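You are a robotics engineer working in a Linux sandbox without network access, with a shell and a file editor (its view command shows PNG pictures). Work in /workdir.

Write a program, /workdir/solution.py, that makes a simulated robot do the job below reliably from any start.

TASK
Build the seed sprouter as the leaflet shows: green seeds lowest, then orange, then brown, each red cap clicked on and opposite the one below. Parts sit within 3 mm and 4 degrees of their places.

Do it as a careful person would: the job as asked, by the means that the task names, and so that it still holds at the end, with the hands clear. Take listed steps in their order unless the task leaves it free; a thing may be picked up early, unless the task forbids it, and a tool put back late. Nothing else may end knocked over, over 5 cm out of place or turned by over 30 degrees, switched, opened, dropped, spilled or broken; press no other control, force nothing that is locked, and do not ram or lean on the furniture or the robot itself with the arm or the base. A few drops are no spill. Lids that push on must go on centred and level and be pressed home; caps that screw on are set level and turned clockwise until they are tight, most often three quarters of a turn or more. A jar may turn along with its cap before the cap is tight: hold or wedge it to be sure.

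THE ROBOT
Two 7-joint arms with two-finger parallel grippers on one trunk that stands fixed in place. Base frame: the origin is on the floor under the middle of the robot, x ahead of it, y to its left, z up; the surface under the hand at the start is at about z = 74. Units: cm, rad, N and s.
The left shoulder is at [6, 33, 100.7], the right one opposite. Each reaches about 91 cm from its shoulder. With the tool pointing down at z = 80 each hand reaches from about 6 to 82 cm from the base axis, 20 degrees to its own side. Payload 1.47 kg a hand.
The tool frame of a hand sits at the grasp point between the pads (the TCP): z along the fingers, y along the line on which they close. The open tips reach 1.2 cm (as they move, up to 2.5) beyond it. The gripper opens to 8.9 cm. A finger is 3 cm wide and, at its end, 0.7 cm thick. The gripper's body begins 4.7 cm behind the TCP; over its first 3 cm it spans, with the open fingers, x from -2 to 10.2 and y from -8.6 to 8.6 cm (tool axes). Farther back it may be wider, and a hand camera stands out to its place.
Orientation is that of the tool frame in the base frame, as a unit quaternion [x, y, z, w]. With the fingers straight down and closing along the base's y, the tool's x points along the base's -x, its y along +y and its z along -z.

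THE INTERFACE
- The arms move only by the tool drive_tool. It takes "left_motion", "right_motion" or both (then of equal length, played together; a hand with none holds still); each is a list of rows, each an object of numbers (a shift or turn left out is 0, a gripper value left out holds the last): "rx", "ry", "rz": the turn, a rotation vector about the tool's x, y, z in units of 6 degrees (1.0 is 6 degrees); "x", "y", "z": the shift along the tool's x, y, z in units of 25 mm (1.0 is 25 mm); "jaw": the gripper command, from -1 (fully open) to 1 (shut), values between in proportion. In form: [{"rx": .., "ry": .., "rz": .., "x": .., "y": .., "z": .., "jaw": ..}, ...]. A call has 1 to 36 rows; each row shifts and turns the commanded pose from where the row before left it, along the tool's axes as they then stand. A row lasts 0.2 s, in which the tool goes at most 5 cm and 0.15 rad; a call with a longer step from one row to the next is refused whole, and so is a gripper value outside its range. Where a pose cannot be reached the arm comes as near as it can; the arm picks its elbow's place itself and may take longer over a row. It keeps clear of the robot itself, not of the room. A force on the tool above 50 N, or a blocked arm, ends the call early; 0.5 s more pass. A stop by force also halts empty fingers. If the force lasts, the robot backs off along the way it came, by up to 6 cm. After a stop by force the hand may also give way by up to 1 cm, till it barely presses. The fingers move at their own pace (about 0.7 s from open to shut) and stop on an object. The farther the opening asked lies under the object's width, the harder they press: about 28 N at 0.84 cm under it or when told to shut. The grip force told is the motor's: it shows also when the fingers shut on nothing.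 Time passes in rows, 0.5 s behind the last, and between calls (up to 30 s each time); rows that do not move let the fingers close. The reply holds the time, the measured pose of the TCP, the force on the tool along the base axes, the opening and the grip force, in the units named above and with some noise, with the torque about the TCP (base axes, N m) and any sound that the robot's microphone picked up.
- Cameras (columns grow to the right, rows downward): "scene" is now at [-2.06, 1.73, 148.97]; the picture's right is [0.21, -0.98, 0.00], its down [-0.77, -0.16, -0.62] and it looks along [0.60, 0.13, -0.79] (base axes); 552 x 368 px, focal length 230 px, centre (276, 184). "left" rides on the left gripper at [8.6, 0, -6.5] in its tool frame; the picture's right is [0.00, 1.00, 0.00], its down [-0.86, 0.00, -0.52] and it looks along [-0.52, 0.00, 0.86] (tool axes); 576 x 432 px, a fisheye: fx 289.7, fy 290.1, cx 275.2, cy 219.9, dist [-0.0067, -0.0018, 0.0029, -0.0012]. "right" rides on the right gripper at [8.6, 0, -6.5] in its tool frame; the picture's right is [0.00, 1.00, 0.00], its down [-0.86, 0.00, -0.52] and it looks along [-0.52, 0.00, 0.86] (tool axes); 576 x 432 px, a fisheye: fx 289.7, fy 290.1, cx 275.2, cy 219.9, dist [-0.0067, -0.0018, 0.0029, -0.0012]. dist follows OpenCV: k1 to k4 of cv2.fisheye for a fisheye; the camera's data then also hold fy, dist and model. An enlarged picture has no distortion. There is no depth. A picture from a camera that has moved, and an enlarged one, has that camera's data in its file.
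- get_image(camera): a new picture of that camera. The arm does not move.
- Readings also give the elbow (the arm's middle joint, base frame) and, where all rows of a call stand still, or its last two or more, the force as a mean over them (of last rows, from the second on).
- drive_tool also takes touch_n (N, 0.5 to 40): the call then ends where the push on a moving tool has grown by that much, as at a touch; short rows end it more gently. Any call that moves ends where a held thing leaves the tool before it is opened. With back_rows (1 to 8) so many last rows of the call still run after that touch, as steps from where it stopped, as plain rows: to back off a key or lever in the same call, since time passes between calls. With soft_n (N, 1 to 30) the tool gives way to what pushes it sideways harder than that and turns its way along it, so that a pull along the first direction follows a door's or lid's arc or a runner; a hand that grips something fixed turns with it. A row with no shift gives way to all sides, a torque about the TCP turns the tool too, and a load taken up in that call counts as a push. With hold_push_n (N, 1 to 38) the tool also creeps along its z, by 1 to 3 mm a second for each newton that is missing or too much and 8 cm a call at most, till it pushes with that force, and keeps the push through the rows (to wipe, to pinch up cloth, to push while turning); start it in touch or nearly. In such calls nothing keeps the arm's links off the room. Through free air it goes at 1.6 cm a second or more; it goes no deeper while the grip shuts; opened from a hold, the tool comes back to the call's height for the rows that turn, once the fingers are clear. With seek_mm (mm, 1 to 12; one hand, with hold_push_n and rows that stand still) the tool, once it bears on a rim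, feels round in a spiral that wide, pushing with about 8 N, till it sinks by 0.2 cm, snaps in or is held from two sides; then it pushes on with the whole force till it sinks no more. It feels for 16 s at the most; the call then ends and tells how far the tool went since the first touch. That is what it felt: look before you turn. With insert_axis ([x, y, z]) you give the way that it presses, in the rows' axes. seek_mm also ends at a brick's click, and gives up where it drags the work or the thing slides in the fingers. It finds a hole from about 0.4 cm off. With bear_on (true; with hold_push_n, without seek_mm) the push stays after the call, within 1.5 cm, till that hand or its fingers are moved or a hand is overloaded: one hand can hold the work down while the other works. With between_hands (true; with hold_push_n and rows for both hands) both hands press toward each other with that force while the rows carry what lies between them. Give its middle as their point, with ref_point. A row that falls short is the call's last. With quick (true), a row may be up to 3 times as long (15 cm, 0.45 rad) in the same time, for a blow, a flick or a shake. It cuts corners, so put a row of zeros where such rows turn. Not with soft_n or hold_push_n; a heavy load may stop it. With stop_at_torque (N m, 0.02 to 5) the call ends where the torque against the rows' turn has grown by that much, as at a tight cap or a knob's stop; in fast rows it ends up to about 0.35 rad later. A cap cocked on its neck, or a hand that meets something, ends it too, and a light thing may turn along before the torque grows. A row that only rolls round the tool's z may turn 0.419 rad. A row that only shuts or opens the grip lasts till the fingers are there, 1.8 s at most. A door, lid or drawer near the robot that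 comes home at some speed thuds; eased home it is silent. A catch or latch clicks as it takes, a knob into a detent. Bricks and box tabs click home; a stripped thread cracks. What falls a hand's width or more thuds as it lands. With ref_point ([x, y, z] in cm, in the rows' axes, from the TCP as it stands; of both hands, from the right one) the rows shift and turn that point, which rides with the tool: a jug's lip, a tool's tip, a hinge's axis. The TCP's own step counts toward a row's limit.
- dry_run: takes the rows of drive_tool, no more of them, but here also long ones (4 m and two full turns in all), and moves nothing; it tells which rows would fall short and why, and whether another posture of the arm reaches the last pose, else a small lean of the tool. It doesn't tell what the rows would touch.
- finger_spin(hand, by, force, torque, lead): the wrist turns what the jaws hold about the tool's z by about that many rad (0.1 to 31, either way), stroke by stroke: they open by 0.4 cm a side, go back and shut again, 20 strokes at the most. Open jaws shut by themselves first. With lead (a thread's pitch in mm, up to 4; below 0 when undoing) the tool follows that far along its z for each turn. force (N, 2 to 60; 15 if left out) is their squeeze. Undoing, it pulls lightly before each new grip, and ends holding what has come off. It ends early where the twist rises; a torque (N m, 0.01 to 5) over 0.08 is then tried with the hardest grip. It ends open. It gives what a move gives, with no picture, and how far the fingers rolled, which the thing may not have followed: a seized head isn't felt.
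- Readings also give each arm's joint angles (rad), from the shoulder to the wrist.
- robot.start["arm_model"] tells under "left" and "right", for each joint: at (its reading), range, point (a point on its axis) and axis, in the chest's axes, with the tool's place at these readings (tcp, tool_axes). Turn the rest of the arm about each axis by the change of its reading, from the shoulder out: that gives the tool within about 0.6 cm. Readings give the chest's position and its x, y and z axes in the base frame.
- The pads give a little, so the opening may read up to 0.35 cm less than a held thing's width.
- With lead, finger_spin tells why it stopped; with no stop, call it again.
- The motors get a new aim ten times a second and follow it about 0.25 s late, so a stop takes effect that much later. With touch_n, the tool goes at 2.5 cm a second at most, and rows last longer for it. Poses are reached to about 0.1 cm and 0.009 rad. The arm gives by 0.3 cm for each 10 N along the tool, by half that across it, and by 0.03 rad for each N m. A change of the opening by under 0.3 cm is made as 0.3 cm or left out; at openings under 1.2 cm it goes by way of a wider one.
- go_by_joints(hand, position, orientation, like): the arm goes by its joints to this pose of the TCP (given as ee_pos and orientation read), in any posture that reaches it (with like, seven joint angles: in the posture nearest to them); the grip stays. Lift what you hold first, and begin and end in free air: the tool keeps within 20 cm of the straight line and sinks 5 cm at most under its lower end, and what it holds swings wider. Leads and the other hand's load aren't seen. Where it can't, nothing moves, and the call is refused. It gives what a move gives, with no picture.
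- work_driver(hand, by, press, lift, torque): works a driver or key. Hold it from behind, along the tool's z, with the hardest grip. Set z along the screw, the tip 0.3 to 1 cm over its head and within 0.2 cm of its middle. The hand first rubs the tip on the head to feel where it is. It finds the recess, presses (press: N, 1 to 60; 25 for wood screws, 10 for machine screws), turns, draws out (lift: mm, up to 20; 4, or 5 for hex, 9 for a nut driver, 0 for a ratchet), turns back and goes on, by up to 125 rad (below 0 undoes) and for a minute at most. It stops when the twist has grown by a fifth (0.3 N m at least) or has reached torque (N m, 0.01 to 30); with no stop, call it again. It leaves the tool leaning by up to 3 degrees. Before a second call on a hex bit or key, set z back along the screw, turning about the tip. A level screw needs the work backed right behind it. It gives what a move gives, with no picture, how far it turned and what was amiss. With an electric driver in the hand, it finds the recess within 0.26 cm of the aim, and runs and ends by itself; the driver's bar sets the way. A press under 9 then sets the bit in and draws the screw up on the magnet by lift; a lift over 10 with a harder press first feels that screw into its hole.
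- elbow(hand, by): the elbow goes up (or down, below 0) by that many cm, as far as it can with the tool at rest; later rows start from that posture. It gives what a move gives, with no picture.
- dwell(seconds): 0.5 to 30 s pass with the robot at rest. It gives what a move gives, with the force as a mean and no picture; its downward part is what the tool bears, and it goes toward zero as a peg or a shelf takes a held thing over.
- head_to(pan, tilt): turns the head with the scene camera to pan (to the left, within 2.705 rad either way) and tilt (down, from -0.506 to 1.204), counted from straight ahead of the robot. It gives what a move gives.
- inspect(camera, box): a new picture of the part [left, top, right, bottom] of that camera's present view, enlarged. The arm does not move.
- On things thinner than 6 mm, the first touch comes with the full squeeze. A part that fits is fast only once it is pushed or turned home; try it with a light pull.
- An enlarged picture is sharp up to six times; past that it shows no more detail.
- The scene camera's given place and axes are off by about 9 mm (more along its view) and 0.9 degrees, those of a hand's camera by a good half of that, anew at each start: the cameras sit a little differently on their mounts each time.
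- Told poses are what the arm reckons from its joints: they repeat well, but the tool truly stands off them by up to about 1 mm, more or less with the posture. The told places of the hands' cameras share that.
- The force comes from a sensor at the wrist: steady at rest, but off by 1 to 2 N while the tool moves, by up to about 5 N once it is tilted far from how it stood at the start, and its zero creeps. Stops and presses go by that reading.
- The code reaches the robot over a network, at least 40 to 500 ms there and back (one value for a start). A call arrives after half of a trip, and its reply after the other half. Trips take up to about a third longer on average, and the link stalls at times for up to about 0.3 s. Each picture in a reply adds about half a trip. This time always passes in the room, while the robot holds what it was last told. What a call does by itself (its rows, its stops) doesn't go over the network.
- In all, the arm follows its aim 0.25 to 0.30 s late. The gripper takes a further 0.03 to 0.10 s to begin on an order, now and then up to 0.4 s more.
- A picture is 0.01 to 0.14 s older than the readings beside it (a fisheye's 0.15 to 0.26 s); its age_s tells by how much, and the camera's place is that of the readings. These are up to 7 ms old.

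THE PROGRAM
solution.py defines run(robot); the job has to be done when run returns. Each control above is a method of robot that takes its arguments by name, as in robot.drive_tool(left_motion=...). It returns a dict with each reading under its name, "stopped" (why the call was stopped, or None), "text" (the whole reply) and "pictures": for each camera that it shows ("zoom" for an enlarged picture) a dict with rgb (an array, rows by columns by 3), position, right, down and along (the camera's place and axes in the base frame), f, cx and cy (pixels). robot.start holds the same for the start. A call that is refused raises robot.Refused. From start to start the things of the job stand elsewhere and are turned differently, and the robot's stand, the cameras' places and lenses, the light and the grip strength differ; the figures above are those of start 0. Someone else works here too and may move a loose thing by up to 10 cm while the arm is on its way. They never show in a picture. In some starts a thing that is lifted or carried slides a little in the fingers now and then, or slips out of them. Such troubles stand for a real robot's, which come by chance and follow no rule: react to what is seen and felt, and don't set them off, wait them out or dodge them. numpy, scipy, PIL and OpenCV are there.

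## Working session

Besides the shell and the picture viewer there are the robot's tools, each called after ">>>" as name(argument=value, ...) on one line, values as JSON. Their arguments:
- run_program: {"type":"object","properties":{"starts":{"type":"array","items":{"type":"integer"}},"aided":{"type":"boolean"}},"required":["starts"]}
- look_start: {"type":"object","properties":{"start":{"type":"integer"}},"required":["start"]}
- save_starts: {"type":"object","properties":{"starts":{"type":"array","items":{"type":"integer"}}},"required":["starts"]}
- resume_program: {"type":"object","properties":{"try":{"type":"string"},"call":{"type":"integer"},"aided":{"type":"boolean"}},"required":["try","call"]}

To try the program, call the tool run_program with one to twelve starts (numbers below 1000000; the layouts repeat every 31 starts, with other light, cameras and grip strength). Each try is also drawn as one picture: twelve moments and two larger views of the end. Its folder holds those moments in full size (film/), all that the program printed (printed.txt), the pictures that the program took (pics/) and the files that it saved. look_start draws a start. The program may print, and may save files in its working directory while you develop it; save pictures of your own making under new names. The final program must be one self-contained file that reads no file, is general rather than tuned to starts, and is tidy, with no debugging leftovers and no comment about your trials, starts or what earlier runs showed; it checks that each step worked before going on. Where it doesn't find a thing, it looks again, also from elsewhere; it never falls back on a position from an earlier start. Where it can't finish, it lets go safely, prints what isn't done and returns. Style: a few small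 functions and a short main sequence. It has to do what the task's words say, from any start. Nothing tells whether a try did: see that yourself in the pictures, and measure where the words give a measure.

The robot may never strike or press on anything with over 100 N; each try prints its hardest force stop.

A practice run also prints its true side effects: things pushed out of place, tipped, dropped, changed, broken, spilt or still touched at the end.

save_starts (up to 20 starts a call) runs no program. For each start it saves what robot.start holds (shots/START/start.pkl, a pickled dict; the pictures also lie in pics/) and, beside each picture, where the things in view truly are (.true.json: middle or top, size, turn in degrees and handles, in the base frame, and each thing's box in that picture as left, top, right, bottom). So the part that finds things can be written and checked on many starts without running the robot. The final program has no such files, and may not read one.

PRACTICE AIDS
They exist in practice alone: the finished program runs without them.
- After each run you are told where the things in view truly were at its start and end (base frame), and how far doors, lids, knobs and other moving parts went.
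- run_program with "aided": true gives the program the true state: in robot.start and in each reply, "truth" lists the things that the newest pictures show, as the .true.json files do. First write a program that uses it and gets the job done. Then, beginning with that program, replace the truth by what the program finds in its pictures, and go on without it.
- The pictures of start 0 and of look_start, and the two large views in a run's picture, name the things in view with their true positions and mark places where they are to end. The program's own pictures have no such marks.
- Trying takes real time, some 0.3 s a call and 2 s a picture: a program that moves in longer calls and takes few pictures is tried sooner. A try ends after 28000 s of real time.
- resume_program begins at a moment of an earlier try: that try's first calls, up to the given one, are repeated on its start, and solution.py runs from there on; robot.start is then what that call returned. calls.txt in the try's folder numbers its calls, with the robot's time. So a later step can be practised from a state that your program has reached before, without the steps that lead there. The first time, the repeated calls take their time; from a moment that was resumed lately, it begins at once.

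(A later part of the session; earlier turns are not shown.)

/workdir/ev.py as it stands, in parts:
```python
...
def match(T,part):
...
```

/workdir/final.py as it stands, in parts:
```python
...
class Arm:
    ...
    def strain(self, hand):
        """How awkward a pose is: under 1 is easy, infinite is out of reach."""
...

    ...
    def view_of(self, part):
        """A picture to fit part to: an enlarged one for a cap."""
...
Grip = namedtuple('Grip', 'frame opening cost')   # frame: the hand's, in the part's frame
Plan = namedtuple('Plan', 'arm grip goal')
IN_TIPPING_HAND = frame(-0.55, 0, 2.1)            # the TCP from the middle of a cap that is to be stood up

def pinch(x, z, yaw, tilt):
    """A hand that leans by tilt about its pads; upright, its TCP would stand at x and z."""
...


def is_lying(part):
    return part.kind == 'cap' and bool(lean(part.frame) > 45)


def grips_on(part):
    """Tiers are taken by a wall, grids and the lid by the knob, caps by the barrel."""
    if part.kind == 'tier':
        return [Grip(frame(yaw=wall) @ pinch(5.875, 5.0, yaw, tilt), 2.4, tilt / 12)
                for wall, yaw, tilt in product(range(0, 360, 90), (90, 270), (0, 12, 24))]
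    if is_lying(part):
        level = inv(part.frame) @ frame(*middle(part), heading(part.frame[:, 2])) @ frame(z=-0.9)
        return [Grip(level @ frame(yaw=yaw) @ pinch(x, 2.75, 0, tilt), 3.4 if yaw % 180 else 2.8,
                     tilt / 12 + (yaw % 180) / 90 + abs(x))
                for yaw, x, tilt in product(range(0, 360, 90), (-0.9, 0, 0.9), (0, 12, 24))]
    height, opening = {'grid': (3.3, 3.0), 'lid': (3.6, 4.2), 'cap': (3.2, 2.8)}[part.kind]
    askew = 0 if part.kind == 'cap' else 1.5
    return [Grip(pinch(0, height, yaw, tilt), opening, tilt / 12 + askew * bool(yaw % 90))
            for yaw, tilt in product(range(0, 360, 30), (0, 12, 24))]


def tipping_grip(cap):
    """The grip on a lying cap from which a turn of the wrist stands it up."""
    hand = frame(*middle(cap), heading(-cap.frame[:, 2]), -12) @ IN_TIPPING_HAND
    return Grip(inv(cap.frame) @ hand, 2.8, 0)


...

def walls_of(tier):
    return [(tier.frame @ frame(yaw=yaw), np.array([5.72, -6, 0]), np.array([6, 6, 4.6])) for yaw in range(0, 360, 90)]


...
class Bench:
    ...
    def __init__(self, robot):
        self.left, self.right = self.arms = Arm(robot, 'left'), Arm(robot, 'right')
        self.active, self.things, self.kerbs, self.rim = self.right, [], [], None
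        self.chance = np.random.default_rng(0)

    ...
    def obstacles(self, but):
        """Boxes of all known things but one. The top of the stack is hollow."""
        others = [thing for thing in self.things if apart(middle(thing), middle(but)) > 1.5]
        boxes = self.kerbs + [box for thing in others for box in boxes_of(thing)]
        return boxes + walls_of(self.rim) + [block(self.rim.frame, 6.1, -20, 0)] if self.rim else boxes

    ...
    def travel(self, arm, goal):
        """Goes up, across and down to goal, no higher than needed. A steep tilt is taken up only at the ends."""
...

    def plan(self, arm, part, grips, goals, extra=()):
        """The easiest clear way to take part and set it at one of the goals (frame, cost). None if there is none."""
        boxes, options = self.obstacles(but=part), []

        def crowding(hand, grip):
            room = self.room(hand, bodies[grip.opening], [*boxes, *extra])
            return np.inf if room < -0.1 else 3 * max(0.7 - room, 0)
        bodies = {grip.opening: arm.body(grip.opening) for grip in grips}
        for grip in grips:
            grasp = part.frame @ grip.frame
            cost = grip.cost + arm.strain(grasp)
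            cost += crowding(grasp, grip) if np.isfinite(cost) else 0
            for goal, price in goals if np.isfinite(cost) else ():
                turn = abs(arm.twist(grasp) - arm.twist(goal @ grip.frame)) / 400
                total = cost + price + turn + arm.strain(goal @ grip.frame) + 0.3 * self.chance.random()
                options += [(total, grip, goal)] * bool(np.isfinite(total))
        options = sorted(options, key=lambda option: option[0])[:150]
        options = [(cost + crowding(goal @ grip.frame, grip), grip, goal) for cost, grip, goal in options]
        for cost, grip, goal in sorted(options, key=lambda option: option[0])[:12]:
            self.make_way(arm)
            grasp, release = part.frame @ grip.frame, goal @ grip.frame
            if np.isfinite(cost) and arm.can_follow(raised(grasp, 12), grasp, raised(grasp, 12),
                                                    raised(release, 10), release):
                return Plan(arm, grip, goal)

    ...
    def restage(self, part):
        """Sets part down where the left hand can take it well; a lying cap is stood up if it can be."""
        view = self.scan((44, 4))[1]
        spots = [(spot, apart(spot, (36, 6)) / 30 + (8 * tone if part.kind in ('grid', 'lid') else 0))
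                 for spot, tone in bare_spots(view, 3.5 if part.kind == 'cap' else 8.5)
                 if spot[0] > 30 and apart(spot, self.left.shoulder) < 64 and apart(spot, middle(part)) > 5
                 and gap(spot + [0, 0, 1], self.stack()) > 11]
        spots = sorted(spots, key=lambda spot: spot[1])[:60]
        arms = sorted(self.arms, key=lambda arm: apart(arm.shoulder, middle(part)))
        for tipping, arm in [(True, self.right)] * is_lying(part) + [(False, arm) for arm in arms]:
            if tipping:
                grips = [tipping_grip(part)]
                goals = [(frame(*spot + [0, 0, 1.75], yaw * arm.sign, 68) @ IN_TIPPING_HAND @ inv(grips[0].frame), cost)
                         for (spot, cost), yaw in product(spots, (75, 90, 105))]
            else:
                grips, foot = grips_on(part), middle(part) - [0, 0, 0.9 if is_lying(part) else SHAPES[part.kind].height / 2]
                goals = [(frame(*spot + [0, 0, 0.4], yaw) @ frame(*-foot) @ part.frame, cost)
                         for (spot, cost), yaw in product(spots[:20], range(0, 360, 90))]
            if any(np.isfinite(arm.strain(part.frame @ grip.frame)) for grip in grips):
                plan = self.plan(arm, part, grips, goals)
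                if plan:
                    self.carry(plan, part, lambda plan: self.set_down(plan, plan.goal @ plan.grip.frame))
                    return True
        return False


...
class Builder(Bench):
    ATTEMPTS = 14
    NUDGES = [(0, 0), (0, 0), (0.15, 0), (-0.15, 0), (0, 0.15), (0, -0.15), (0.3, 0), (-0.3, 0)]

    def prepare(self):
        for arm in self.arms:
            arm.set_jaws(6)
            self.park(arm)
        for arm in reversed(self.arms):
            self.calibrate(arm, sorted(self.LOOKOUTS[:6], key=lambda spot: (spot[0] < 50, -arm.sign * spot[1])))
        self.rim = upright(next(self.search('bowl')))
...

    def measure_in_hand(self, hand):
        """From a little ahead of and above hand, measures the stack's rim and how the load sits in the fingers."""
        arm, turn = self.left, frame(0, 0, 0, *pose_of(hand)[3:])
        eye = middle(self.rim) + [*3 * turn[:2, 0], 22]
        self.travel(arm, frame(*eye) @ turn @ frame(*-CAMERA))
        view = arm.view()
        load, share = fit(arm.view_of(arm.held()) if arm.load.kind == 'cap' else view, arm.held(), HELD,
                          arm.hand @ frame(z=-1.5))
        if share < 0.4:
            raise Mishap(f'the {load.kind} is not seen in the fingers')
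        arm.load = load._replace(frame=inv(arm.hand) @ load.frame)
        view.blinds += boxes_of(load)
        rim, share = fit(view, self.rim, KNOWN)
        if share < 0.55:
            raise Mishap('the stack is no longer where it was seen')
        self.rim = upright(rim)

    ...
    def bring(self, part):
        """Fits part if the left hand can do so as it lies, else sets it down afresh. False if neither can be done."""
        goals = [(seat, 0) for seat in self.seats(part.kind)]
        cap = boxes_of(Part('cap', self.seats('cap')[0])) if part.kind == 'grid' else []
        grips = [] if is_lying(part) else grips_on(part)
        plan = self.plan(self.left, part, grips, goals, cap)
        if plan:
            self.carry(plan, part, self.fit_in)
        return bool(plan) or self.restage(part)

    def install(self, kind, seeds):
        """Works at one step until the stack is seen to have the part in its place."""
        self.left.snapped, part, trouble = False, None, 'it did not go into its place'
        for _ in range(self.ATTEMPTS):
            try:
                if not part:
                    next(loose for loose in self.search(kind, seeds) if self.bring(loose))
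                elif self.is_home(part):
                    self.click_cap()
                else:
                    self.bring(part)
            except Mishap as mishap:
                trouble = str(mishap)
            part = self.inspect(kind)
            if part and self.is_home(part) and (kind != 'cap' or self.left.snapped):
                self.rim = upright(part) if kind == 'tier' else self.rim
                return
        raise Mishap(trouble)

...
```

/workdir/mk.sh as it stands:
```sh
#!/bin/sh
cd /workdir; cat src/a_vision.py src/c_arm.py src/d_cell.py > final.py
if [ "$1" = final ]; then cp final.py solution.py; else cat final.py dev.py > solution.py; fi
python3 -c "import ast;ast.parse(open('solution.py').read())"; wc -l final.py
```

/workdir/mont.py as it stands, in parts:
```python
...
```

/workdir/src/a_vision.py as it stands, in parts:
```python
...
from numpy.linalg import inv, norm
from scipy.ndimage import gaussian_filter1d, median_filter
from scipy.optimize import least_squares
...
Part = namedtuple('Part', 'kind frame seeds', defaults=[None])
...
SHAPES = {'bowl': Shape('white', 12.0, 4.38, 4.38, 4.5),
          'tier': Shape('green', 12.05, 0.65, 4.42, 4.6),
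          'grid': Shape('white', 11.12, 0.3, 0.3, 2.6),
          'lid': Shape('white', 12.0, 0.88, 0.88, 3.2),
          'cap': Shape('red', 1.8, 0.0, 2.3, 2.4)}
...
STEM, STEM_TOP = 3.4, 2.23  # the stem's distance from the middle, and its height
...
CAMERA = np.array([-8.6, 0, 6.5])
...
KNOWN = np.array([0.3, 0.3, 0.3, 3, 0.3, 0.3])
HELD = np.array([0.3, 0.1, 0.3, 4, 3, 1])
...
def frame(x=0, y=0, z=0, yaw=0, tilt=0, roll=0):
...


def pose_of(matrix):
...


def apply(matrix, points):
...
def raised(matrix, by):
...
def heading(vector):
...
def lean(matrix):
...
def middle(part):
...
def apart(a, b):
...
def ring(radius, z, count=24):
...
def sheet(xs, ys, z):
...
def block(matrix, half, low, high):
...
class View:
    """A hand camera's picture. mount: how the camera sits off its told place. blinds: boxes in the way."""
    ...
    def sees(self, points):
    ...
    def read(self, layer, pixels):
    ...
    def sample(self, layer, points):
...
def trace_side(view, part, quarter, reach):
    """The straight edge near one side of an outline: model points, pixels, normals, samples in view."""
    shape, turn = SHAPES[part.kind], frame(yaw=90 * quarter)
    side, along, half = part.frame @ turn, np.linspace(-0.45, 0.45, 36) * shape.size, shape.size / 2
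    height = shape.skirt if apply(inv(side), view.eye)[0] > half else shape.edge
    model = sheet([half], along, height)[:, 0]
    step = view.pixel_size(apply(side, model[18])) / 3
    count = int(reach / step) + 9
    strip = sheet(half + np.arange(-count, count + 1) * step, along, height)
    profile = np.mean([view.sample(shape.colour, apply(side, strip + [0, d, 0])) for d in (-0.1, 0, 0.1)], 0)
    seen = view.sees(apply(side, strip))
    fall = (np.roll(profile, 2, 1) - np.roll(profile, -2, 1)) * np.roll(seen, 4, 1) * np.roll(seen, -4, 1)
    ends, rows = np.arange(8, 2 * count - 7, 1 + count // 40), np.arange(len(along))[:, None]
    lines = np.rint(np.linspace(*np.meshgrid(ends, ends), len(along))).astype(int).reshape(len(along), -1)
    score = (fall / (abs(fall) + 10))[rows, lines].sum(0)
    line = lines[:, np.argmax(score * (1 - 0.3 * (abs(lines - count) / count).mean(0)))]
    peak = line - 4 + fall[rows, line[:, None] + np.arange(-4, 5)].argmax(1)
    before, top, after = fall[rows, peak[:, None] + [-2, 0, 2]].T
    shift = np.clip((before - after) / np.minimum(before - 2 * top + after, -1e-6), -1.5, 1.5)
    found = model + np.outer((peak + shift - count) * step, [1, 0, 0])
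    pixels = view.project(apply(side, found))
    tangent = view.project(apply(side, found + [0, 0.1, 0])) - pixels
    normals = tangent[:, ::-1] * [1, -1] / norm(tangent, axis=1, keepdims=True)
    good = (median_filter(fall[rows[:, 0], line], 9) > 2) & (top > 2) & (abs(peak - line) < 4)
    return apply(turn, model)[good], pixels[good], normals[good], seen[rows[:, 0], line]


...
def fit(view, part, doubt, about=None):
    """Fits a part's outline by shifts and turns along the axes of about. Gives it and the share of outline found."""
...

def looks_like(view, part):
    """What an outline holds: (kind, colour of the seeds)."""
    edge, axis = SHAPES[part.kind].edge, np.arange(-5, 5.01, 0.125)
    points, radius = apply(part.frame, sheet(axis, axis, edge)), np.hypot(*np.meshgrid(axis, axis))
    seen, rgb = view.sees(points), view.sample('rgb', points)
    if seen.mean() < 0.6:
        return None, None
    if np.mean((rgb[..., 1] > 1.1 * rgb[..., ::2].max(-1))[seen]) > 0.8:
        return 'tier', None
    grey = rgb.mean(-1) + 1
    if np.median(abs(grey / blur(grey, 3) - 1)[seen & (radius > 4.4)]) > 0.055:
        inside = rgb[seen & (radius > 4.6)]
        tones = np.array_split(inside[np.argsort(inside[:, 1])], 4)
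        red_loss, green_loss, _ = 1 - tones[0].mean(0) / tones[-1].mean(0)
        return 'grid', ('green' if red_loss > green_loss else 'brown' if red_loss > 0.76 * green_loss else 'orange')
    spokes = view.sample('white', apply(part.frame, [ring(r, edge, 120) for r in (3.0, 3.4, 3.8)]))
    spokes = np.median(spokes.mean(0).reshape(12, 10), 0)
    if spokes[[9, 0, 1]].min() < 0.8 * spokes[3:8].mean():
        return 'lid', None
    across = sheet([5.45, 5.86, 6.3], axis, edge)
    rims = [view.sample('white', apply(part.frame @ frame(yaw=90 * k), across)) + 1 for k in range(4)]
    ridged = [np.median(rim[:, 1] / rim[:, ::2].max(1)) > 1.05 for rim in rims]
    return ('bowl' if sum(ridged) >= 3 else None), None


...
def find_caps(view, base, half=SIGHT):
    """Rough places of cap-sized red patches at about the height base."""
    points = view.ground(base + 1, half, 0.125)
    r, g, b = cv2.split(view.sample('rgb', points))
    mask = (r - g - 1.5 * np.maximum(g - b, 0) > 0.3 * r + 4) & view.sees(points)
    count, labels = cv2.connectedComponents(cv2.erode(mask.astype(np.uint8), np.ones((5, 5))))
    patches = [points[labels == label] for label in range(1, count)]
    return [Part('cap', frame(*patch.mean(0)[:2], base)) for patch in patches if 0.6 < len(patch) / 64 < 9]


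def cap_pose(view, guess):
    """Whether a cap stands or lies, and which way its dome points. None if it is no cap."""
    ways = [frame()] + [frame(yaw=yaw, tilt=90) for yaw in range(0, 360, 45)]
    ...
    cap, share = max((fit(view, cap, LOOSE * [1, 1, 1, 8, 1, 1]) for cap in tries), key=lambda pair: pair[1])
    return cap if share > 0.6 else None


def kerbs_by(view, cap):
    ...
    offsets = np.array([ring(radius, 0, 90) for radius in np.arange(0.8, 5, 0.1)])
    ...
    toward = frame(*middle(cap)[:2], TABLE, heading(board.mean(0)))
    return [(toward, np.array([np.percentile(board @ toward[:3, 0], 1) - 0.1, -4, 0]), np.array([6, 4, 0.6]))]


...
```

```bash
cd /workdir && for d in runs/014*; do grep -v ' low ' $d/log.txt | grep -B2 -A1 'hook stopped' | grep -v KNOWN | sed 's/(left hand): the force on the tool changed//' | cut -c1-160; done; ls runs/014_start15/pics | grep zoom.png | tail -32 | tr '\n' ' '; python3 vz.py 4 320 runs/014_start15/fit0501_cap_K.pkl runs/014_start15/fit0509_cap_H.pkl runs/014_start15/fit0702_cap_K.pkl runs/014_start15/fit0710_cap_H.pkl; cp a.png b.png; grep -c . runs/014_start15/calls.txt; awk '$1>=440 && $1<=502' runs/014_start15/log.txt | grep -v -e scan -e low | cut -c1-150
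```

```text
  89   fit HELD tier(43.66 34.32 88.60 | -97.1 -0.0 -0.3) err[-0.14  0.02  0.  ] -0.1 tt1 share 0.93 step [ 0.02 -0.09 -0.03  0.3  -0.26 -0.19]
  92   hook stopped in row 18  off [ 0.17 -0.1   0.66] F [-1.1 -0.4 -0.3]
  93   < feel [ 53.6  21.2  82.5 172.9   0.3   0.3] 0.14 = 1.14 off [ 0.2  -0.14] F [-1.6 -0.2 -0.3]
  96   fit HELD tier(43.87 34.35 88.63 | -97.3 -0.0 0.2) err[-0.03 -0.05  0.53] -0.3 tt1 share 0.64 step [-0.16  0.04 -0.05  0.03  0.48  0.23]
  99   hook stopped in row 18  off [ 0.06 -0.07  0.68] F [-1.1  0.   0.1]
 100   < feel [ 53.6  21.2  82.6 173.3  -0.2   0.1] 0.14 = 1.21 off [ 0.12 -0.1 ] F [-0.6 -0.3 -0.9]
--
 220   fit HELD tier(49.98 39.19 92.83 | 83.4 0.5 -0.4) err[-0.02 -0.11  0.03] 0.4 tt1 share 0.93 step [ 0.1  -0.05  0.01  0.11  0.24 -0.34]
 223   hook stopped in row 20  off [ 0.05 -0.08  1.52] F [-0.7  0.2 -0.4]
 224   < feel [60.2 26.2 86.2 83.1 -0.4  0.3] 0.14 = 2.07 off [ 0.08 -0.1 ] F [-0.8 -0.1  0.2]
 227   fit HELD tier(49.93 39.28 92.97 | 83.1 0.1 -0.2) err[-0.07 -0.22  0.57] 0.1 tt0 share 0.54 step [-0.13  0.05 -0.08  0.05 -0.23 -0.24]
 230   hook stopped in row 18  off [ 0.14 -0.09  1.45] F [-0.6  0.4 -0.3]
 231   < feel [60.3 26.3 86.3 83.  -0.1  0.6] 0.14 = 2.02 off [ 0.24 -0.11] F [-0.3  0.7 -0.4]
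 234   fit HELD tier(49.96 39.23 92.69 | 83.3 -0.2 -0.9) err[-0.04 -0.17  0.59] 0.3 tt1 share 0.53 step [-0.01  0.03 -0.03 -0.12 -0.39 -0.17]
 237   hook stopped in row 19  off [-0.03  0.02  1.48] F [-0.8  0.6 -0.5]
 238   < feel [60.3 26.5 86.3 83.   0.2  0.8] 0.14 = 2.03 off [ 0.01 -0.03] F [-0.7  0.6  0. ]
--
 257   fit HELD tier(50.00 39.24 92.24 | 83.2 0.3 -1.1) err[ 0.   -0.06  0.14] 0.2 tt1 share 0.96 step [ 0.02 -0.03  0.01  0.03  0.04  0.15]
 260   hook stopped in row 31  off [-0.41  0.44  0.68] F [-0.8  1.3 -1. ]
 261   < feel [60.2 26.2 86.7 83.2 -0.2  1.1] 0.14 = 1.20 off [-0.37  0.38] F [-0.9  0.7 -0.9]
 501   fit HELD tier(45.74 18.63 97.00 | -89.9 -0.8 0.2) err[0.04 0.03 0.7 ] 0.1 tt1 share 0.51 step [ 0.02 -0.01  0.   -0.13 -0.02 -0.  ]
 504   hook stopped in row 20  off [ 0.08 -0.08  0.69] F [ 1.2 -0.2  4. ]
 505   < feel [  57.5    7.    90.5 -179.8   -0.2   -0.5] 0.14 = 1.33 off [ 0.06 -0.05] F [ 0.2 -0.4  1.9]
  71   fit HELD tier(44.22 23.65 88.89 | -88.2 -0.1 0.1) err[-0.18  0.05 -0.01] -0.2 tt1 share 0.98 step [ 0.06 -0.02  0.   -0.21 -0.31 -0.15]
  74   hook stopped in row 26  off [ 0.63 -0.5   0.56] F [-2.7  1.3  2.3]
  75   < feel [  56.2   12.3   82.5 -178.2    0.2    0.2] 0.14 = 1.06 off [ 0.68 -0.48] F [-1.   1.1  0.7]
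383_zoom.png 400_zoom.png 454_zoom.png 461_zoom.png 480_zoom.png 487_zoom.png 554_zoom.png 558_zoom.png 566_zoom.png 575_zoom.png 583_zoom.png 591_zoom.png 599_zoom.png 608_zoom.png 616_zoom.png 624_zoom.png 643_zoom.png 647_zoom.png 655_zoom.png 663_zoom.png 671_zoom.png 679_zoom.png 688_zoom.png 706_zoom.png 713_zoom.png 732_zoom.png 740_zoom.png 761_zoom.png 765_zoom.png 773_zoom.png 783_zoom.png 800_zoom.png 794
 445  < inspect = None
 451  < study = None
 493  < inspect = None
 497  < study = cap(36.36 23.09 75.64 | -175.5 0.0 0.0) err[-0.14  0.09  0.44] 42.5 tt180
 498  < plan = left grip[ 0.   0.   3.2 90.   0.   0. ] goal[56.5 14.3 86.6  2.1  0.   0. ]
 501   fit KNOWN cap(36.40 23.09 75.38 | 0.2 0.1 0.0) err[-0.1   0.09  0.18] 38.2 tt180 share 0.97 step [ 0.04 -0.   -0.26 -0.03  0.09 -0.  ]
```

```bash
cd /workdir && P=runs/014_start15/pics; python3 mont.py a.png 4 320 $P/487_zoom.png $P/554_zoom.png $P/558_zoom.png $P/566_zoom.png $P/643_zoom.png $P/761_zoom.png $P/765_zoom.png $P/773_zoom.png; awk '$1>=440 && $1<=497' runs/014_start15/log.txt | grep -v -e low | cut -c1-150; awk '$1>=57 && $1<=87' runs/014_start15/log.txt | grep -v -e low -e scan | cut -c1-170
```

```text
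 445  < inspect = None
 448  < scan (56, 46) = (left, view) c37,23 l69,35 gb68,-13
 451   < scan [36.79 23.41 75.6 ] = (left, view) l69,35 gb68,-13
 451  < study = None
 454  < scan (56, 16) = (left, view) l69,35 gb68,-13
 458  < scan (57, -12) = (right, view) gb68,-13 l69,35
 461  < scan (40, -22) = (right, view) gb68,-13 l69,35
 465  < scan (38, 8) = (left, view) c37,23 gb68,-13 l69,35
 468  < scan (38, 38) = (left, view) c36,23 gb68,-13 l69,35
 472  < scan (70, -28) = (right, view) gb68,-13 c36,23 l69,35
 475  < scan (72, 0) = (right, view) gb68,-13 c36,23 l69,35
 479  < scan (70, 30) = (left, view) l69,35 gb68,-13 c36,23
 482  < scan (66, 60) = (left, view) l69,35 gb68,-13 c36,23
 485  < scan (46, 66) = (left, view) l69,35 gb68,-13 c36,23
 489  < scan (50, -42) = (right, view) l69,35 gb68,-13 c36,23
 493  < inspect = None
 496   < scan [36.43 22.88 75.6 ] = (left, view) c36,23 l69,35 gb68,-13
 497  < study = cap(36.36 23.09 75.64 | -175.5 0.0 0.0) err[-0.14  0.09  0.44] 42.5 tt180
  57 < study = bowl(56.00 18.14 76.17 | 1.7 0.3 -0.1) err[-0.1  -0.06 -0.03] -0.3 tt0
  57 > install tier None
  60  < study = tier(50.03 33.81 77.03 | -24.3 -0.3 0.0) err[-0.07  0.01 -0.07] -0.3 tt0
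  61  < plan = left grip[  5.9   0.    5.  -90.    0.    0. ] goal[ 56.   18.1  77.8 -88.3   0.    0. ]
  64   fit KNOWN tier(49.94 33.76 77.07 | -24.3 -0.3 0.1) err[-0.16 -0.04 -0.03] -0.3 tt0 share 0.73 step [-0.09 -0.05  0.04  0.02 -0.01  0.01]
  66   < feel [  55.3   31.3   79.8 -114.3    0.1    0.3] = -0.08 off [0.01 0.03] F [0.  0.5 0.2]
  71   fit HELD tier(44.22 23.65 88.89 | -88.2 -0.1 0.1) err[-0.18  0.05 -0.01] -0.2 tt1 share 0.98 step [ 0.06 -0.02  0.   -0.21 -0.31 -0.15]
  71   fit KNOWN bowl(55.99 18.17 76.18 | 1.7 -0.0 0.0) err[-0.11 -0.03 -0.02] -0.3 tt0 share 1.00 step [ 0.    0.02  0.01 -0.02 -0.01  0.  ]
  74   hook stopped in row 26 (left hand): the force on the tool changed off [ 0.63 -0.5   0.56] F [-2.7  1.3  2.3]
  75   < feel [  56.2   12.3   82.5 -178.2    0.2    0.2] 0.14 = 1.06 off [ 0.68 -0.48] F [-1.   1.1  0.7]
  78   fit HELD tier(44.14 23.66 88.40 | -88.0 -0.4 -0.3) err[-0.16  0.06  0.  ] -0.0 tt0 share 1.00 step [-0.03 -0.02 -0.38  0.02 -0.21  0.47]
  78   fit KNOWN bowl(56.43 17.90 76.15 | 1.9 0.0 0.0) err[-0.07  0.   -0.05] -0.1 tt0 share 1.00 step [ 0.44 -0.26 -0.03  0.19  0.01  0.  ]
  81   hook None off [-0.11  0.06 -0.06] F [ 0.  -0.3 -0.4]
  82   < feel [  56.6   12.    82.9 -178.     0.4   -0.3] 0.14 = 0.50 off [-0.05  0.08] F [-0.1  0.1  0.6]
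  87  < inspect = tier(56.40 17.91 80.14 | -87.9 -0.0 -0.2) err[-0.1   0.01 -0.06] 0.1 tt0
  87 > install cap None
```

View /workdir/a.png

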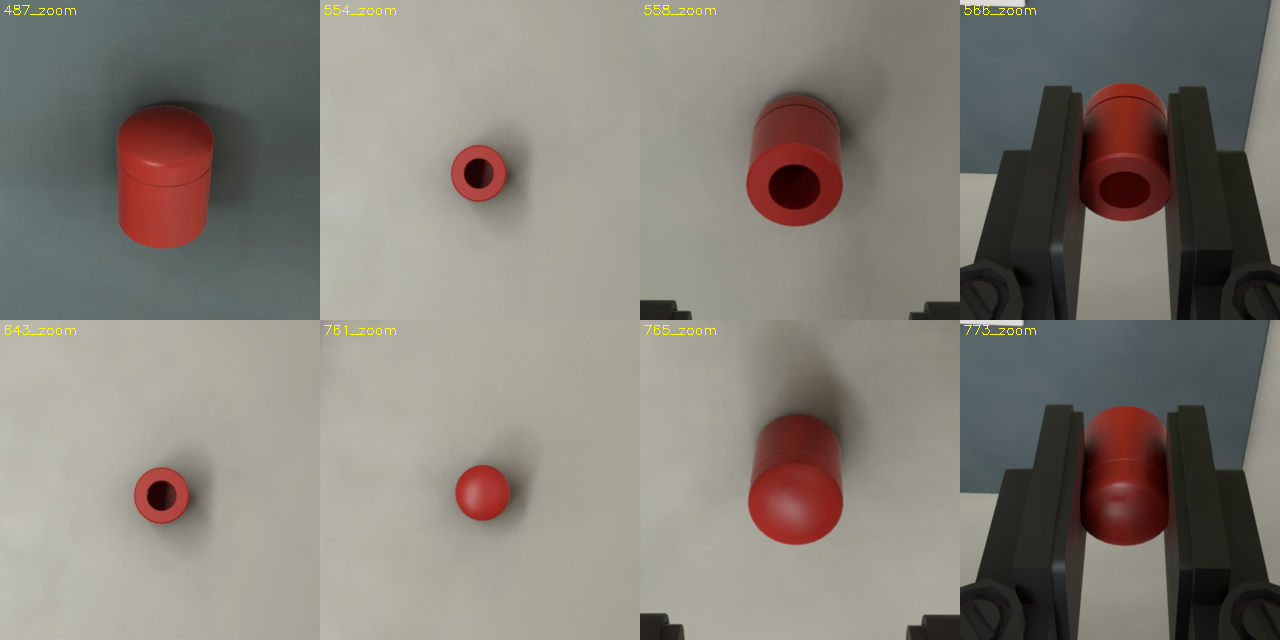

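```bash
cd /workdir && cp final.py final_v1.py && python3 - <<'EOF'
def sub(s, a, b):
    assert s.count(a) == 1, (s.count(a), a)
    return s.replace(a, b)
p='src/a_vision.py'; s=open(p).read()
s=sub(s,'''    profile = np.mean([view.sample(shape.colour, apply(side, strip + [0, d, 0])) for d in (-0.1, 0, 0.1)], 0)
''','''    nearby = [view.sample(shape.colour, apply(side, strip + [0, d, 0])) for d in np.linspace(-0.4, 0.4, 7)]
    profile = np.sort(nearby, 0)[-2:].mean(0)   # leaves out the seeds
''')
s=sub(s,'''    seen, rgb = view.sees(points), view.sample('rgb', points)
    if seen.mean() < 0.6:
        return None, None
    if np.mean((rgb[..., 1] > 1.1 * rgb[..., ::2].max(-1))[seen]) > 0.8:
        return 'tier', None
''','''    seen, rgb = view.sees(points), view.sample('rgb', points)
    across = sheet([5.45, 5.86, 6.3], axis, edge)
    rims = np.array([view.sample('rgb', apply(part.frame @ frame(yaw=90 * k), across)) for k in range(4)])
    if seen.mean() < 0.6:
        return None, None
    if greenness(rgb[seen]) > 0.8 or part.kind == 'tier' and greenness(rims[:, :, 1]) > 0.7:
        return 'tier', None
''')
s=sub(s,'''    across = sheet([5.45, 5.86, 6.3], axis, edge)
    rims = [view.sample('white', apply(part.frame @ frame(yaw=90 * k), across)) + 1 for k in range(4)]
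    ridged = [np.median(rim[:, 1] / rim[:, ::2].max(1)) > 1.05 for rim in rims]
''','''    ridged = [np.median(rim[:, 1] / rim[:, ::2].max(1)) > 1.05 for rim in rims @ [0.25, 0.25, 0.5] + 1]
''')
s=sub(s,'''def looks_like(view, part):''','''def greenness(rgb):
    return np.mean(rgb[..., 1] > 1.1 * rgb[..., ::2].max(-1))


def looks_like(view, part):''')
s=sub(s,'''    count, labels = cv2.connectedComponents(cv2.erode(mask.astype(np.uint8), np.ones((5, 5))))
''','''    count, labels = cv2.connectedComponents(cv2.erode(binary_fill_holes(mask).astype(np.uint8), np.ones((5, 5))))
''')
s=sub(s,"import gaussian_filter1d,","import binary_fill_holes, gaussian_filter1d,")
s=sub(s,'''    return cap if share > 0.6 else None
''','''    bore, brim = view.sample('rgb', apply(cap.frame, [ring(0.25, 2.4), ring(0.68, 2.3)]))[..., 0].mean(1)
    if lean(cap.frame) < 45 and bore < 0.75 * brim:
        cap = cap._replace(frame=cap.frame @ frame(z=2.4, tilt=180))
    return cap if share > 0.6 else None
''')
s=sub(s,'"""Whether a cap stands or lies, and which way its dome points. None if it is no cap."""','"""Whether a cap stands, lies or is upside down, and which way its dome points. None if it is no cap."""')
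s=sub(s,'''    return [(toward, np.array([np.percentile(board @ toward[:3, 0], 1) - 0.1, -4, 0]), np.array([6, 4, 0.6]))]''',
'''    return [(toward, np.array([np.percentile(board @ toward[:3, 0], 1) - 0.35, -4, -5]), np.array([6, 4, 0.7]))]''')
open(p,'w').write(s)

p='src/d_cell.py'; s=open(p).read()
s=sub(s,"IN_TIPPING_HAND = frame(-0.55, 0, 2.1)            # the TCP from the middle of a cap that is to be stood up",
        "IN_TIPPING_HAND = frame(-0.3, 0, 2.1)             # the TCP from the middle of a cap that is to be tipped")
s=sub(s,'''def is_lying(part):
    return part.kind == 'cap' and bool(lean(part.frame) > 45)
''','''def is_upset(part):
    return part.kind == 'cap' and lean(part.frame) > 45


def is_lying(part):
    return is_upset(part) and lean(part.frame) < 135


def footing(part):
    """A level frame under the part; for a lying cap, its x points to the dome."""
    if not is_upset(part):
        return part.frame
    return frame(*middle(part), heading(part.frame[:, 2])) @ frame(z=-0.9 if is_lying(part) else -1.2)
''')
s=sub(s,'''    if is_lying(part):
        level = inv(part.frame) @ frame(*middle(part), heading(part.frame[:, 2])) @ frame(z=-0.9)
''','''    level = inv(part.frame) @ footing(part)
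    if is_lying(part):
''')
s=sub(s,"return [Grip(pinch(0, height, yaw, tilt), opening,","return [Grip(level @ pinch(0, height, yaw, tilt), opening,")
s=sub(s,'''    """The grip on a lying cap from which a turn of the wrist stands it up."""
    hand = frame(*middle(cap), heading(-cap.frame[:, 2]), -12) @ IN_TIPPING_HAND
''','''    """The grip from which a turn of the wrist stands a lying cap up, or lays down one that is upside down."""
    hand = frame(*middle(cap), heading(-cap.frame[:, 2]) if is_lying(cap) else -75, -15) @ IN_TIPPING_HAND
''')
s=sub(s,'''def walls_of(tier):
    return [(tier.frame @ frame(yaw=yaw), np.array([5.72, -6, 0]), np.array([6, 6, 4.6])) for yaw in range(0, 360, 90)]
''','''def hollow_boxes(tier):
    """A tier's walls and stem, and the stack under it."""
    walls = [(tier.frame @ frame(yaw=90 * k), np.array([5.72, -6, 0]), np.array([6, 6, 4.6])) for k in range(4)]
    return walls + [block(tier.frame @ frame(STEM), 0.6, 0, STEM_TOP), block(tier.frame, 6.1, -20, 0)]
''')
s=sub(s,"return boxes + walls_of(self.rim) + [block(self.rim.frame, 6.1, -20, 0)] if self.rim else boxes","return boxes + hollow_boxes(self.rim)")
s=sub(s,"self.chance = np.random.default_rng(0)","self.chance, self.setbacks = np.random.default_rng(0), 0")
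s=sub(s,'''    def plan(self, arm, part, grips, goals, extra=()):
        """The easiest clear way to take part and set it at one of the goals (frame, cost). None if there is none."""
''','''    def plan(self, arm, part, grips, goals, approach, extra=()):
        """The easiest clear way to take part and set it at one of the goals (frame, cost). None if there is none.

        The more setbacks there have been, the likelier it is to be another way than before.
        """
''')
s=sub(s,"cost = grip.cost + arm.strain(grasp)\n","cost = grip.cost + arm.strain(grasp) + (0.3 + self.setbacks) * self.chance.random()\n")
s=sub(s,"arm.strain(goal @ grip.frame) + 0.3 * self.chance.random()","arm.strain(goal @ grip.frame) + 0.3 * self.chance.random()")
s=sub(s,"raised(release, 10), release):","approach(release), release):")
s=sub(s,"spots = [(spot, apart(spot, (36, 6)) / 30 +","spots = [(spot, apart(spot, (40, 0)) / 20 +")
s=sub(s,"for tipping, arm in [(True, self.right)] * is_lying(part) + [(False, arm) for arm in arms]:","for tipping, arm in [(True, self.right)] * int(is_upset(part)) + [(False, arm) for arm in arms]:")
s=sub(s,'''frame(*spot + [0, 0, 1.75], yaw * arm.sign, 68)''','''frame(*spot + [0, 0, 1.75], yaw, 61)''')
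s=sub(s,"product(spots, (75, 90, 105))","product(spots, (-60, -75))")
s=sub(s,'''                grips, foot = grips_on(part), middle(part) - [0, 0, 0.9 if is_lying(part) else SHAPES[part.kind].height / 2]
''','''                grips, foot = grips_on(part), footing(part)[:3, 3]
''')
s=sub(s,"plan = self.plan(arm, part, grips, goals)","plan = self.plan(arm, part, grips, goals, lambda hand: raised(hand, 8))")
s=sub(s,"NUDGES = [(0, 0), (0, 0), (0.15, 0), (-0.15, 0), (0, 0.15), (0, -0.15), (0.3, 0), (-0.3, 0)]","NUDGES = [(0, 0), (0, 0), (0.12, 0), (-0.12, 0), (0, 0.12), (0, -0.12)]")
s=sub(s,'''    def measure_in_hand(self, hand):
        """From a little ahead of and above hand, measures the stack's rim and how the load sits in the fingers."""
        arm, turn = self.left, frame(0, 0, 0, *pose_of(hand)[3:])
        eye = middle(self.rim) + [*3 * turn[:2, 0], 22]
        self.travel(arm, frame(*eye) @ turn @ frame(*-CAMERA))
        view = arm.view()
        load, share = fit(arm.view_of(arm.held()) if arm.load.kind == 'cap' else view, arm.held(), HELD,
                          arm.hand @ frame(z=-1.5))
''','''    def vantage(self, hand):
        """A pose turned as hand is, from which the camera sees the stack's rim past the load."""
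        turn = frame(0, 0, 0, *pose_of(hand)[3:])
        return frame(*middle(self.rim) + [*3 * turn[:2, 0], 22]) @ turn @ frame(*-CAMERA)

    def measure_in_hand(self, hand):
        """Measures the stack's rim, and how the load sits in the fingers, in which it may have slid down."""
        arm = self.left
        self.travel(arm, self.vantage(hand))
        view, held = arm.view(), arm.held()
        close = arm.view_of(held) if held.kind == 'cap' else view
        guesses = [held._replace(frame=raised(held.frame, -slide)) for slide in (0, 0.5, 1.0)]
        fits = [fit(close, guess, HELD, arm.hand @ frame(z=-1.5)) for guess in guesses]
        load, share = fits[np.argmax([share for _, share in fits] - np.array([0, 0.08, 0.16]))]
''')
s=sub(s,"grips = [] if is_lying(part) else grips_on(part)","grips = [] if is_upset(part) else grips_on(part)")
s=sub(s,"self.plan(self.left, part, grips, goals, cap)","self.plan(self.left, part, grips, goals, self.vantage, cap)")
s=sub(s,"self.left.snapped, part, trouble = False, None, 'it did not go into its place'","self.left.snapped, self.setbacks, part, trouble = False, 0, None, 'it did not go into its place'")
s=sub(s,"trouble = str(mishap)\n","trouble, self.setbacks = str(mishap), self.setbacks + 1\n")
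open(p,'w').write(s)
EOF
./mk.sh
cat > eh.py <<'EOF'
import re,sys,glob,pickle,os
from multiprocessing import Pool
exec(open(sys.argv[1]).read())
np.set_printoptions(suppress=True,precision=2,linewidth=200)
jobs=[]
for d in sorted(glob.glob('runs/01[124]_start*')):
    for l in open(d+'/log.txt'):
        m=re.match(r'\s*(\d+)\s+fit (HELD|KNOWN) (tier|grid|lid|bowl)\S*\((\S+) (\S+) (\S+) \| (\S+) .*err\[(.*?)\] (\S+) tt.*share (\S+)',l)
        if m:
            est=np.array([float(m[i]) for i in (4,5,6)]); err=np.array(m[8].split(),float)
            if norm(err)<2: jobs.append((f"{d}/fit{int(m[1]):04d}_{m[3]}_{m[2][0]}.pkl",est-err,err,float(m[7])-float(m[9]),float(m[10])))
def go(j):
    pic,mount,blinds,part,doubt,about=pickle.load(open(j[0],'rb')); v=View(pic,mount,blinds); part=Part(*part)
    if j[0][-5]=='H':
        fits=[fit(v,part._replace(frame=raised(part.frame,-z)),HELD,about) for z in (0,.5,1)]
        p,s=fits[np.argmax([s for _,s in fits]-np.array([0,.08,.16]))]
    else: p,s=fit(v,part,doubt,about)
    return middle(p)-j[1],s,(heading(p.frame[:,0])-j[3]+45)%90-45
R=Pool(2).map(go,jobs)
for key in ('tier_H','grid_H','lid_H','tier_K','grid_K','lid_K','bowl_K'):
    I=[i for i,j in enumerate(jobs) if key in j[0]]
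    old=np.array([jobs[i][2] for i in I]); new=np.array([R[i][0] for i in I])
    print(key,len(I),'old rms',np.sqrt((old**2).mean(0)),'new',np.sqrt((new**2).mean(0)),'max',abs(new).max(0),'mean',new.mean(0),'share',np.percentile([jobs[i][4] for i in I],[0,10,50]),np.percentile([R[i][1] for i in I],[0,10,50]))
for j,r in zip(jobs,R):
    if abs(r[0]).max()>0.3: print(j[0],j[2],r[0],round(r[1],2))
EOF
OMP_NUM_THREADS=1 python3 eh.py final.py
```

```text
1004 final.py
tier_H 70 old rms [0.07 0.09 0.17] new [0.08 0.08 0.08] max [0.18 0.19 0.2 ] mean [-0.05 -0.    0.06] share [0.51 0.69 0.91] [0.64 0.74 0.93]
grid_H 109 old rms [0.24 0.25 0.57] new [0.29 0.3  0.75] max [0.55 0.65 1.71] mean [ 0.19 -0.21 -0.52] share [0.54 0.72 0.75] [0.61 0.69 0.78]
lid_H 9 old rms [0.08 0.06 0.05] new [0.08 0.06 0.05] max [0.14 0.09 0.08] mean [-0.03  0.05 -0.  ] share [0.9  0.94 0.98] [0.9  0.95 0.99]
tier_K 242 old rms [0.11 0.07 0.08] new [0.11 0.07 0.08] max [0.33 0.19 0.21] mean [-0.05 -0.01 -0.04] share [0.63 0.9  1.  ] [0.66 0.91 1.  ]
grid_K 74 old rms [0.07 0.09 0.12] new [0.1  0.1  0.24] max [0.62 0.43 2.01] mean [ 0.    0.   -0.02] share [0.8  0.97 0.99] [0.75 0.97 0.99]
lid_K 9 old rms [0.06 0.08 0.04] new [0.06 0.08 0.03] max [0.11 0.16 0.05] mean [-0.01  0.05 -0.01] share [0.98 0.98 0.99] [0.98 0.98 0.99]
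bowl_K 36 old rms [0.07 0.06 0.06] new [0.07 0.06 0.06] max [0.12 0.16 0.1 ] mean [0.   0.04 0.03] share [0.9  0.99 1.  ] [0.94 0.99 1.  ]
runs/014_start11/fit0399_grid_H.pkl [ 0.23 -0.4  -0.65] [ 0.16 -0.34 -0.54] 0.73
runs/014_start11/fit0406_grid_H.pkl [ 0.27 -0.41 -0.69] [ 0.51 -0.64 -1.26] 0.7
runs/014_start11/fit0413_grid_H.pkl [ 0.26 -0.22 -0.68] [ 0.42 -0.39 -1.18] 0.8
runs/014_start11/fit0420_grid_H.pkl [ 0.21 -0.34 -0.7 ] [ 0.42 -0.55 -1.23] 0.83
runs/014_start11/fit0427_grid_H.pkl [ 0.24 -0.37 -0.64] [ 0.22 -0.36 -0.61] 0.71
runs/014_start11/fit0434_grid_H.pkl [ 0.2  -0.42 -0.65] [ 0.16 -0.38 -0.56] 0.7
runs/014_start11/fit0441_grid_H.pkl [ 0.22 -0.37 -0.67] [ 0.44 -0.58 -1.19] 0.69
runs/014_start11/fit0476_grid_H.pkl [ 0.21 -0.22 -0.69] [ 0.33 -0.36 -1.14] 0.69
runs/014_start11/fit0483_grid_H.pkl [ 0.16 -0.21 -0.65] [ 0.35 -0.4  -1.17] 0.69
runs/014_start11/fit0490_grid_H.pkl [ 0.24 -0.16 -0.67] [ 0.21 -0.14 -0.65] 0.72
runs/014_start11/fit0497_grid_H.pkl [ 0.25 -0.14 -0.67] [ 0.27 -0.13 -0.63] 0.71
runs/014_start11/fit0504_grid_H.pkl [ 0.23 -0.31 -0.64] [ 0.23 -0.3  -0.59] 0.67
runs/014_start11/fit0511_grid_H.pkl [ 0.24 -0.35 -0.59] [ 0.23 -0.33 -0.53] 0.7
runs/014_start11/fit0518_grid_H.pkl [ 0.24 -0.32 -0.66] [ 0.44 -0.51 -1.2 ] 0.73
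runs/014_start11/fit0553_grid_H.pkl [ 0.13 -0.39 -0.66] [ 0.3  -0.58 -1.24] 0.71
runs/014_start11/fit0560_grid_H.pkl [ 0.22 -0.38 -0.69] [ 0.42 -0.57 -1.27] 0.72
runs/014_start11/fit0567_grid_H.pkl [ 0.18 -0.35 -0.64] [ 0.11 -0.3  -0.53] 0.65
runs/014_start11/fit0574_grid_H.pkl [ 0.24 -0.35 -0.64] [ 0.48 -0.55 -1.16] 0.75
runs/014_start11/fit0581_grid_H.pkl [ 0.23 -0.39 -0.63] [ 0.45 -0.59 -1.14] 0.78
runs/014_start11/fit0588_grid_H.pkl [ 0.25 -0.37 -0.69] [ 0.46 -0.56 -1.21] 0.75
runs/014_start11/fit0595_grid_H.pkl [ 0.24 -0.38 -0.64] [ 0.42 -0.38 -1.14] 0.77
runs/014_start11/fit0630_grid_H.pkl [ 0.18 -0.35 -0.65] [ 0.34 -0.52 -1.13] 0.72
runs/014_start11/fit0637_grid_H.pkl [ 0.21 -0.41 -0.73] [ 0.15 -0.37 -0.66] 0.69
runs/014_start11/fit0644_grid_H.pkl [ 0.28 -0.35 -0.66] [ 0.48 -0.58 -1.24] 0.71
runs/014_start11/fit0651_grid_H.pkl [ 0.24 -0.42 -0.68] [ 0.21 -0.38 -0.58] 0.72
runs/014_start11/fit0658_grid_H.pkl [ 0.27 -0.37 -0.67] [ 0.22 -0.33 -0.59] 0.7
runs/014_start11/fit0665_grid_H.pkl [ 0.28 -0.42 -0.7 ] [ 0.52 -0.65 -1.26] 0.69
runs/014_start11/fit0672_grid_H.pkl [ 0.21 -0.33 -0.68] [ 0.18 -0.3  -0.59] 0.75
runs/014_start11/fit0707_grid_H.pkl [ 0.15 -0.34 -0.7 ] [ 0.31 -0.51 -1.21] 0.73
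runs/014_start11/fit0714_grid_H.pkl [ 0.19 -0.41 -0.62] [ 0.4  -0.61 -1.19] 0.73
runs/014_start11/fit0721_grid_H.pkl [ 0.17 -0.3  -0.69] [ 0.41 -0.52 -1.23] 0.76
runs/014_start11/fit0728_grid_H.pkl [ 0.28 -0.39 -0.66] [ 0.25 -0.37 -0.62] 0.72
runs/014_start11/fit0735_grid_H.pkl [ 0.25 -0.38 -0.7 ] [ 0.48 -0.6  -1.26] 0.72
runs/014_start11/fit0742_grid_H.pkl [ 0.21 -0.36 -0.59] [ 0.17 -0.32 -0.52] 0.66
runs/014_start11/fit0749_grid_H.pkl [ 0.22 -0.36 -0.68] [ 0.44 -0.57 -1.21] 0.7
runs/014_start12/fit0243_grid_K.pkl [ 0.21  0.2  -0.9 ] [ 0.62  0.43 -2.01] 0.75
runs/014_start12/fit0380_grid_H.pkl [ 0.22 -0.19 -0.86] [ 0.47 -0.24 -1.54] 0.72
runs/014_start12/fit0387_grid_H.pkl [ 0.22 -0.2  -0.8 ] [ 0.46 -0.26 -1.5 ] 0.77
runs/014_start12/fit0394_grid_H.pkl [ 0.17 -0.17 -0.84] [ 0.42 -0.24 -1.57] 0.81
runs/014_start12/fit0401_grid_H.pkl [ 0.18 -0.1  -0.87] [ 0.43 -0.16 -1.59] 0.74
runs/014_start12/fit0408_grid_H.pkl [ 0.19 -0.13 -0.8 ] [ 0.45 -0.19 -1.51] 0.79
runs/014_start12/fit0415_grid_H.pkl [ 0.2  -0.15 -0.79] [ 0.47 -0.21 -1.63] 0.76
runs/014_start12/fit0464_grid_H.pkl [ 0.17 -0.1  -0.88] [ 0.14 -0.1  -0.79] 0.67
runs/014_start12/fit0471_grid_H.pkl [ 0.25 -0.14 -0.83] [ 0.55 -0.21 -1.71] 0.74
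runs/014_start12/fit0478_grid_H.pkl [ 0.26 -0.16 -0.78] [ 0.52 -0.23 -1.55] 0.81
runs/014_start5/fit0198_grid_H.pkl [ 0.38 -0.19 -0.72] [ 0.33 -0.28 -0.62] 0.63
runs/014_start5/fit0205_grid_H.pkl [ 0.37 -0.15 -0.67] [ 0.31 -0.24 -0.58] 0.75
runs/014_start5/fit0212_grid_H.pkl [ 0.41 -0.24 -0.64] [ 0.38 -0.21 -0.49] 0.81
runs/014_start5/fit0219_grid_H.pkl [ 0.42 -0.32 -0.66] [ 0.39 -0.3  -0.58] 0.77
runs/014_start5/fit0226_grid_H.pkl [ 0.48 -0.32 -0.63] [ 0.41 -0.28 -0.53] 0.81
runs/014_start5/fit0233_grid_H.pkl [ 0.43 -0.31 -0.58] [ 0.39 -0.29 -0.51] 0.86
runs/014_start5/fit0240_grid_H.pkl [ 0.51 -0.28 -0.7 ] [ 0.46 -0.26 -0.63] 0.81
runs/014_start5/fit0275_grid_H.pkl [ 0.35 -0.31 -0.61] [ 0.33 -0.29 -0.51] 0.83
runs/014_start5/fit0282_grid_H.pkl [ 0.36 -0.25 -0.63] [ 0.36 -0.24 -0.62] 0.77
runs/014_start5/fit0289_grid_H.pkl [ 0.42 -0.31 -0.59] [ 0.4  -0.31 -0.6 ] 0.82
runs/014_start5/fit0296_grid_H.pkl [ 0.46 -0.31 -0.65] [ 0.44 -0.28 -0.57] 0.83
runs/014_start5/fit0303_grid_H.pkl [ 0.48 -0.33 -0.58] [ 0.49 -0.34 -0.62] 0.72
runs/014_start5/fit0310_grid_H.pkl [ 0.43 -0.29 -0.63] [ 0.41 -0.29 -0.61] 0.87
runs/014_start5/fit0317_grid_H.pkl [ 0.53 -0.33 -0.73] [ 0.54 -0.32 -0.71] 0.7
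runs/014_start5/fit0354_grid_H.pkl [ 0.37 -0.16 -0.59] [ 0.35 -0.3  -0.53] 0.69
runs/014_start5/fit0361_grid_H.pkl [ 0.4  -0.07 -0.69] [ 0.29 -0.28 -0.53] 0.74
runs/014_start5/fit0809_grid_H.pkl [ 0.3  -0.13 -0.52] [ 0.22 -0.11 -0.36] 0.61
runs/014_start5/fit0823_grid_H.pkl [ 0.35 -0.08 -0.51] [ 0.31 -0.06 -0.41] 0.65
runs/014_start7/fit0177_tier_K.pkl [-0.33 -0.01 -0.04] [-0.33 -0.01 -0.05] 0.72
```

```bash
cd /workdir && cat > eh.py <<'EOF'
import re,sys,glob,pickle,os
from multiprocessing import Pool
exec(open(sys.argv[1]).read())
np.set_printoptions(suppress=True,precision=2,linewidth=200)
jobs=[]; KEYS=sys.argv[2].split(',')
for d in sorted(glob.glob(sys.argv[3] if len(sys.argv)>3 else 'runs/01[124]_start*')):
    first=None
    for l in open(d+'/log.txt'):
        if '< plan' in l: first=None
        m=re.match(r'\s*(\d+)\s+fit (HELD|KNOWN) (tier|grid|lid|bowl)\S*\((\S+) (\S+) (\S+) \| (\S+) .*err\[(.*?)\] (\S+) tt.*share (\S+)',l)
        if m:
            est=np.array([float(m[i]) for i in (4,5,6)]); err=np.array(m[8].split(),float); f=f"{d}/fit{int(m[1]):04d}_{m[3]}_{m[2][0]}.pkl"
            if m[2]=='HELD' and not first: first=f
            if norm(err)<2 and any(k in f for k in KEYS): jobs.append((f,est-err,err,float(m[7])-float(m[9]),float(m[10]),first))
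def go(j):
    pic,mount,blinds,part,doubt,about=pickle.load(open(j[0],'rb')); v=View(pic,mount,blinds); part=Part(*part)
    if j[0][-5]=='H':
        *_,p0,_,a0=pickle.load(open(j[5],'rb')); part=part._replace(frame=about@inv(a0)@p0[1])
        Z=(0,.5,1) if part.kind=='tier' else (0,)
        fits=[fit(v,part._replace(frame=raised(part.frame,-z)),HELD,about) for z in Z]
        p,s=fits[np.argmax([s for _,s in fits]-np.array(Z)*.16)]
    else: p,s=fit(v,part,doubt,about)
    return middle(p)-j[1],s,(heading(p.frame[:,0])-j[3]+45)%90-45,(pic,mount,blinds,tuple(part),doubt,about)
R=Pool(2).map(go,jobs)
for key in KEYS:
    I=[i for i,j in enumerate(jobs) if key in j[0]]
    old=np.array([jobs[i][2] for i in I]); new=np.array([R[i][0] for i in I])
    print(key,len(I),'old rms',np.sqrt((old**2).mean(0)),'new',np.sqrt((new**2).mean(0)),'max',abs(new).max(0),'mean',new.mean(0),'share',np.percentile([jobs[i][4] for i in I],[0,10,50]),np.percentile([R[i][1] for i in I],[0,10,50]),'yaw',np.abs([R[i][2] for i in I]).max())
os.system('rm -rf bad; mkdir bad')
for j,r in zip(jobs,R):
    if abs(r[0]).max()>0.28: print(j[0][5:],j[2],r[0],round(r[1],2)); pickle.dump(r[3],open('bad/fit'+j[0][14:].replace('/fit','_'),'wb'))
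EOF
OMP_NUM_THREADS=1 python3 eh.py final.py grid_H,tier_H; python3 vz.py 3 430 $(ls bad/* | shuf -n 6 --random-source=final.py)
```

```text
grid_H 109 old rms [0.24 0.25 0.57] new [0.08 0.11 0.07] max [0.16 0.22 0.12] mean [-0.04 -0.06 -0.02] share [0.54 0.72 0.75] [0.59 0.77 0.81] yaw 0.7847394330542841
tier_H 70 old rms [0.07 0.09 0.17] new [0.08 0.08 0.08] max [0.18 0.19 0.21] mean [-0.06 -0.    0.06] share [0.51 0.69 0.91] [0.66 0.74 0.93] yaw 0.8052279614166906ls: cannot access 'bad/*': No such file or directory
Traceback (most recent call last):
  File "/workdir/vz.py", line 22, in <module>
    cv2.imwrite('a.png',np.vstack([np.hstack(ims[i:i+n]) for i in range(0,len(ims),n)]))
                        ~~~~~~~~~^^^^^^^^^^^^^^^^^^^^^^^^^^^^^^^^^^^^^^^^^^^^^^^^^^^^^^
ValueError: need at least one array to concatenate
```

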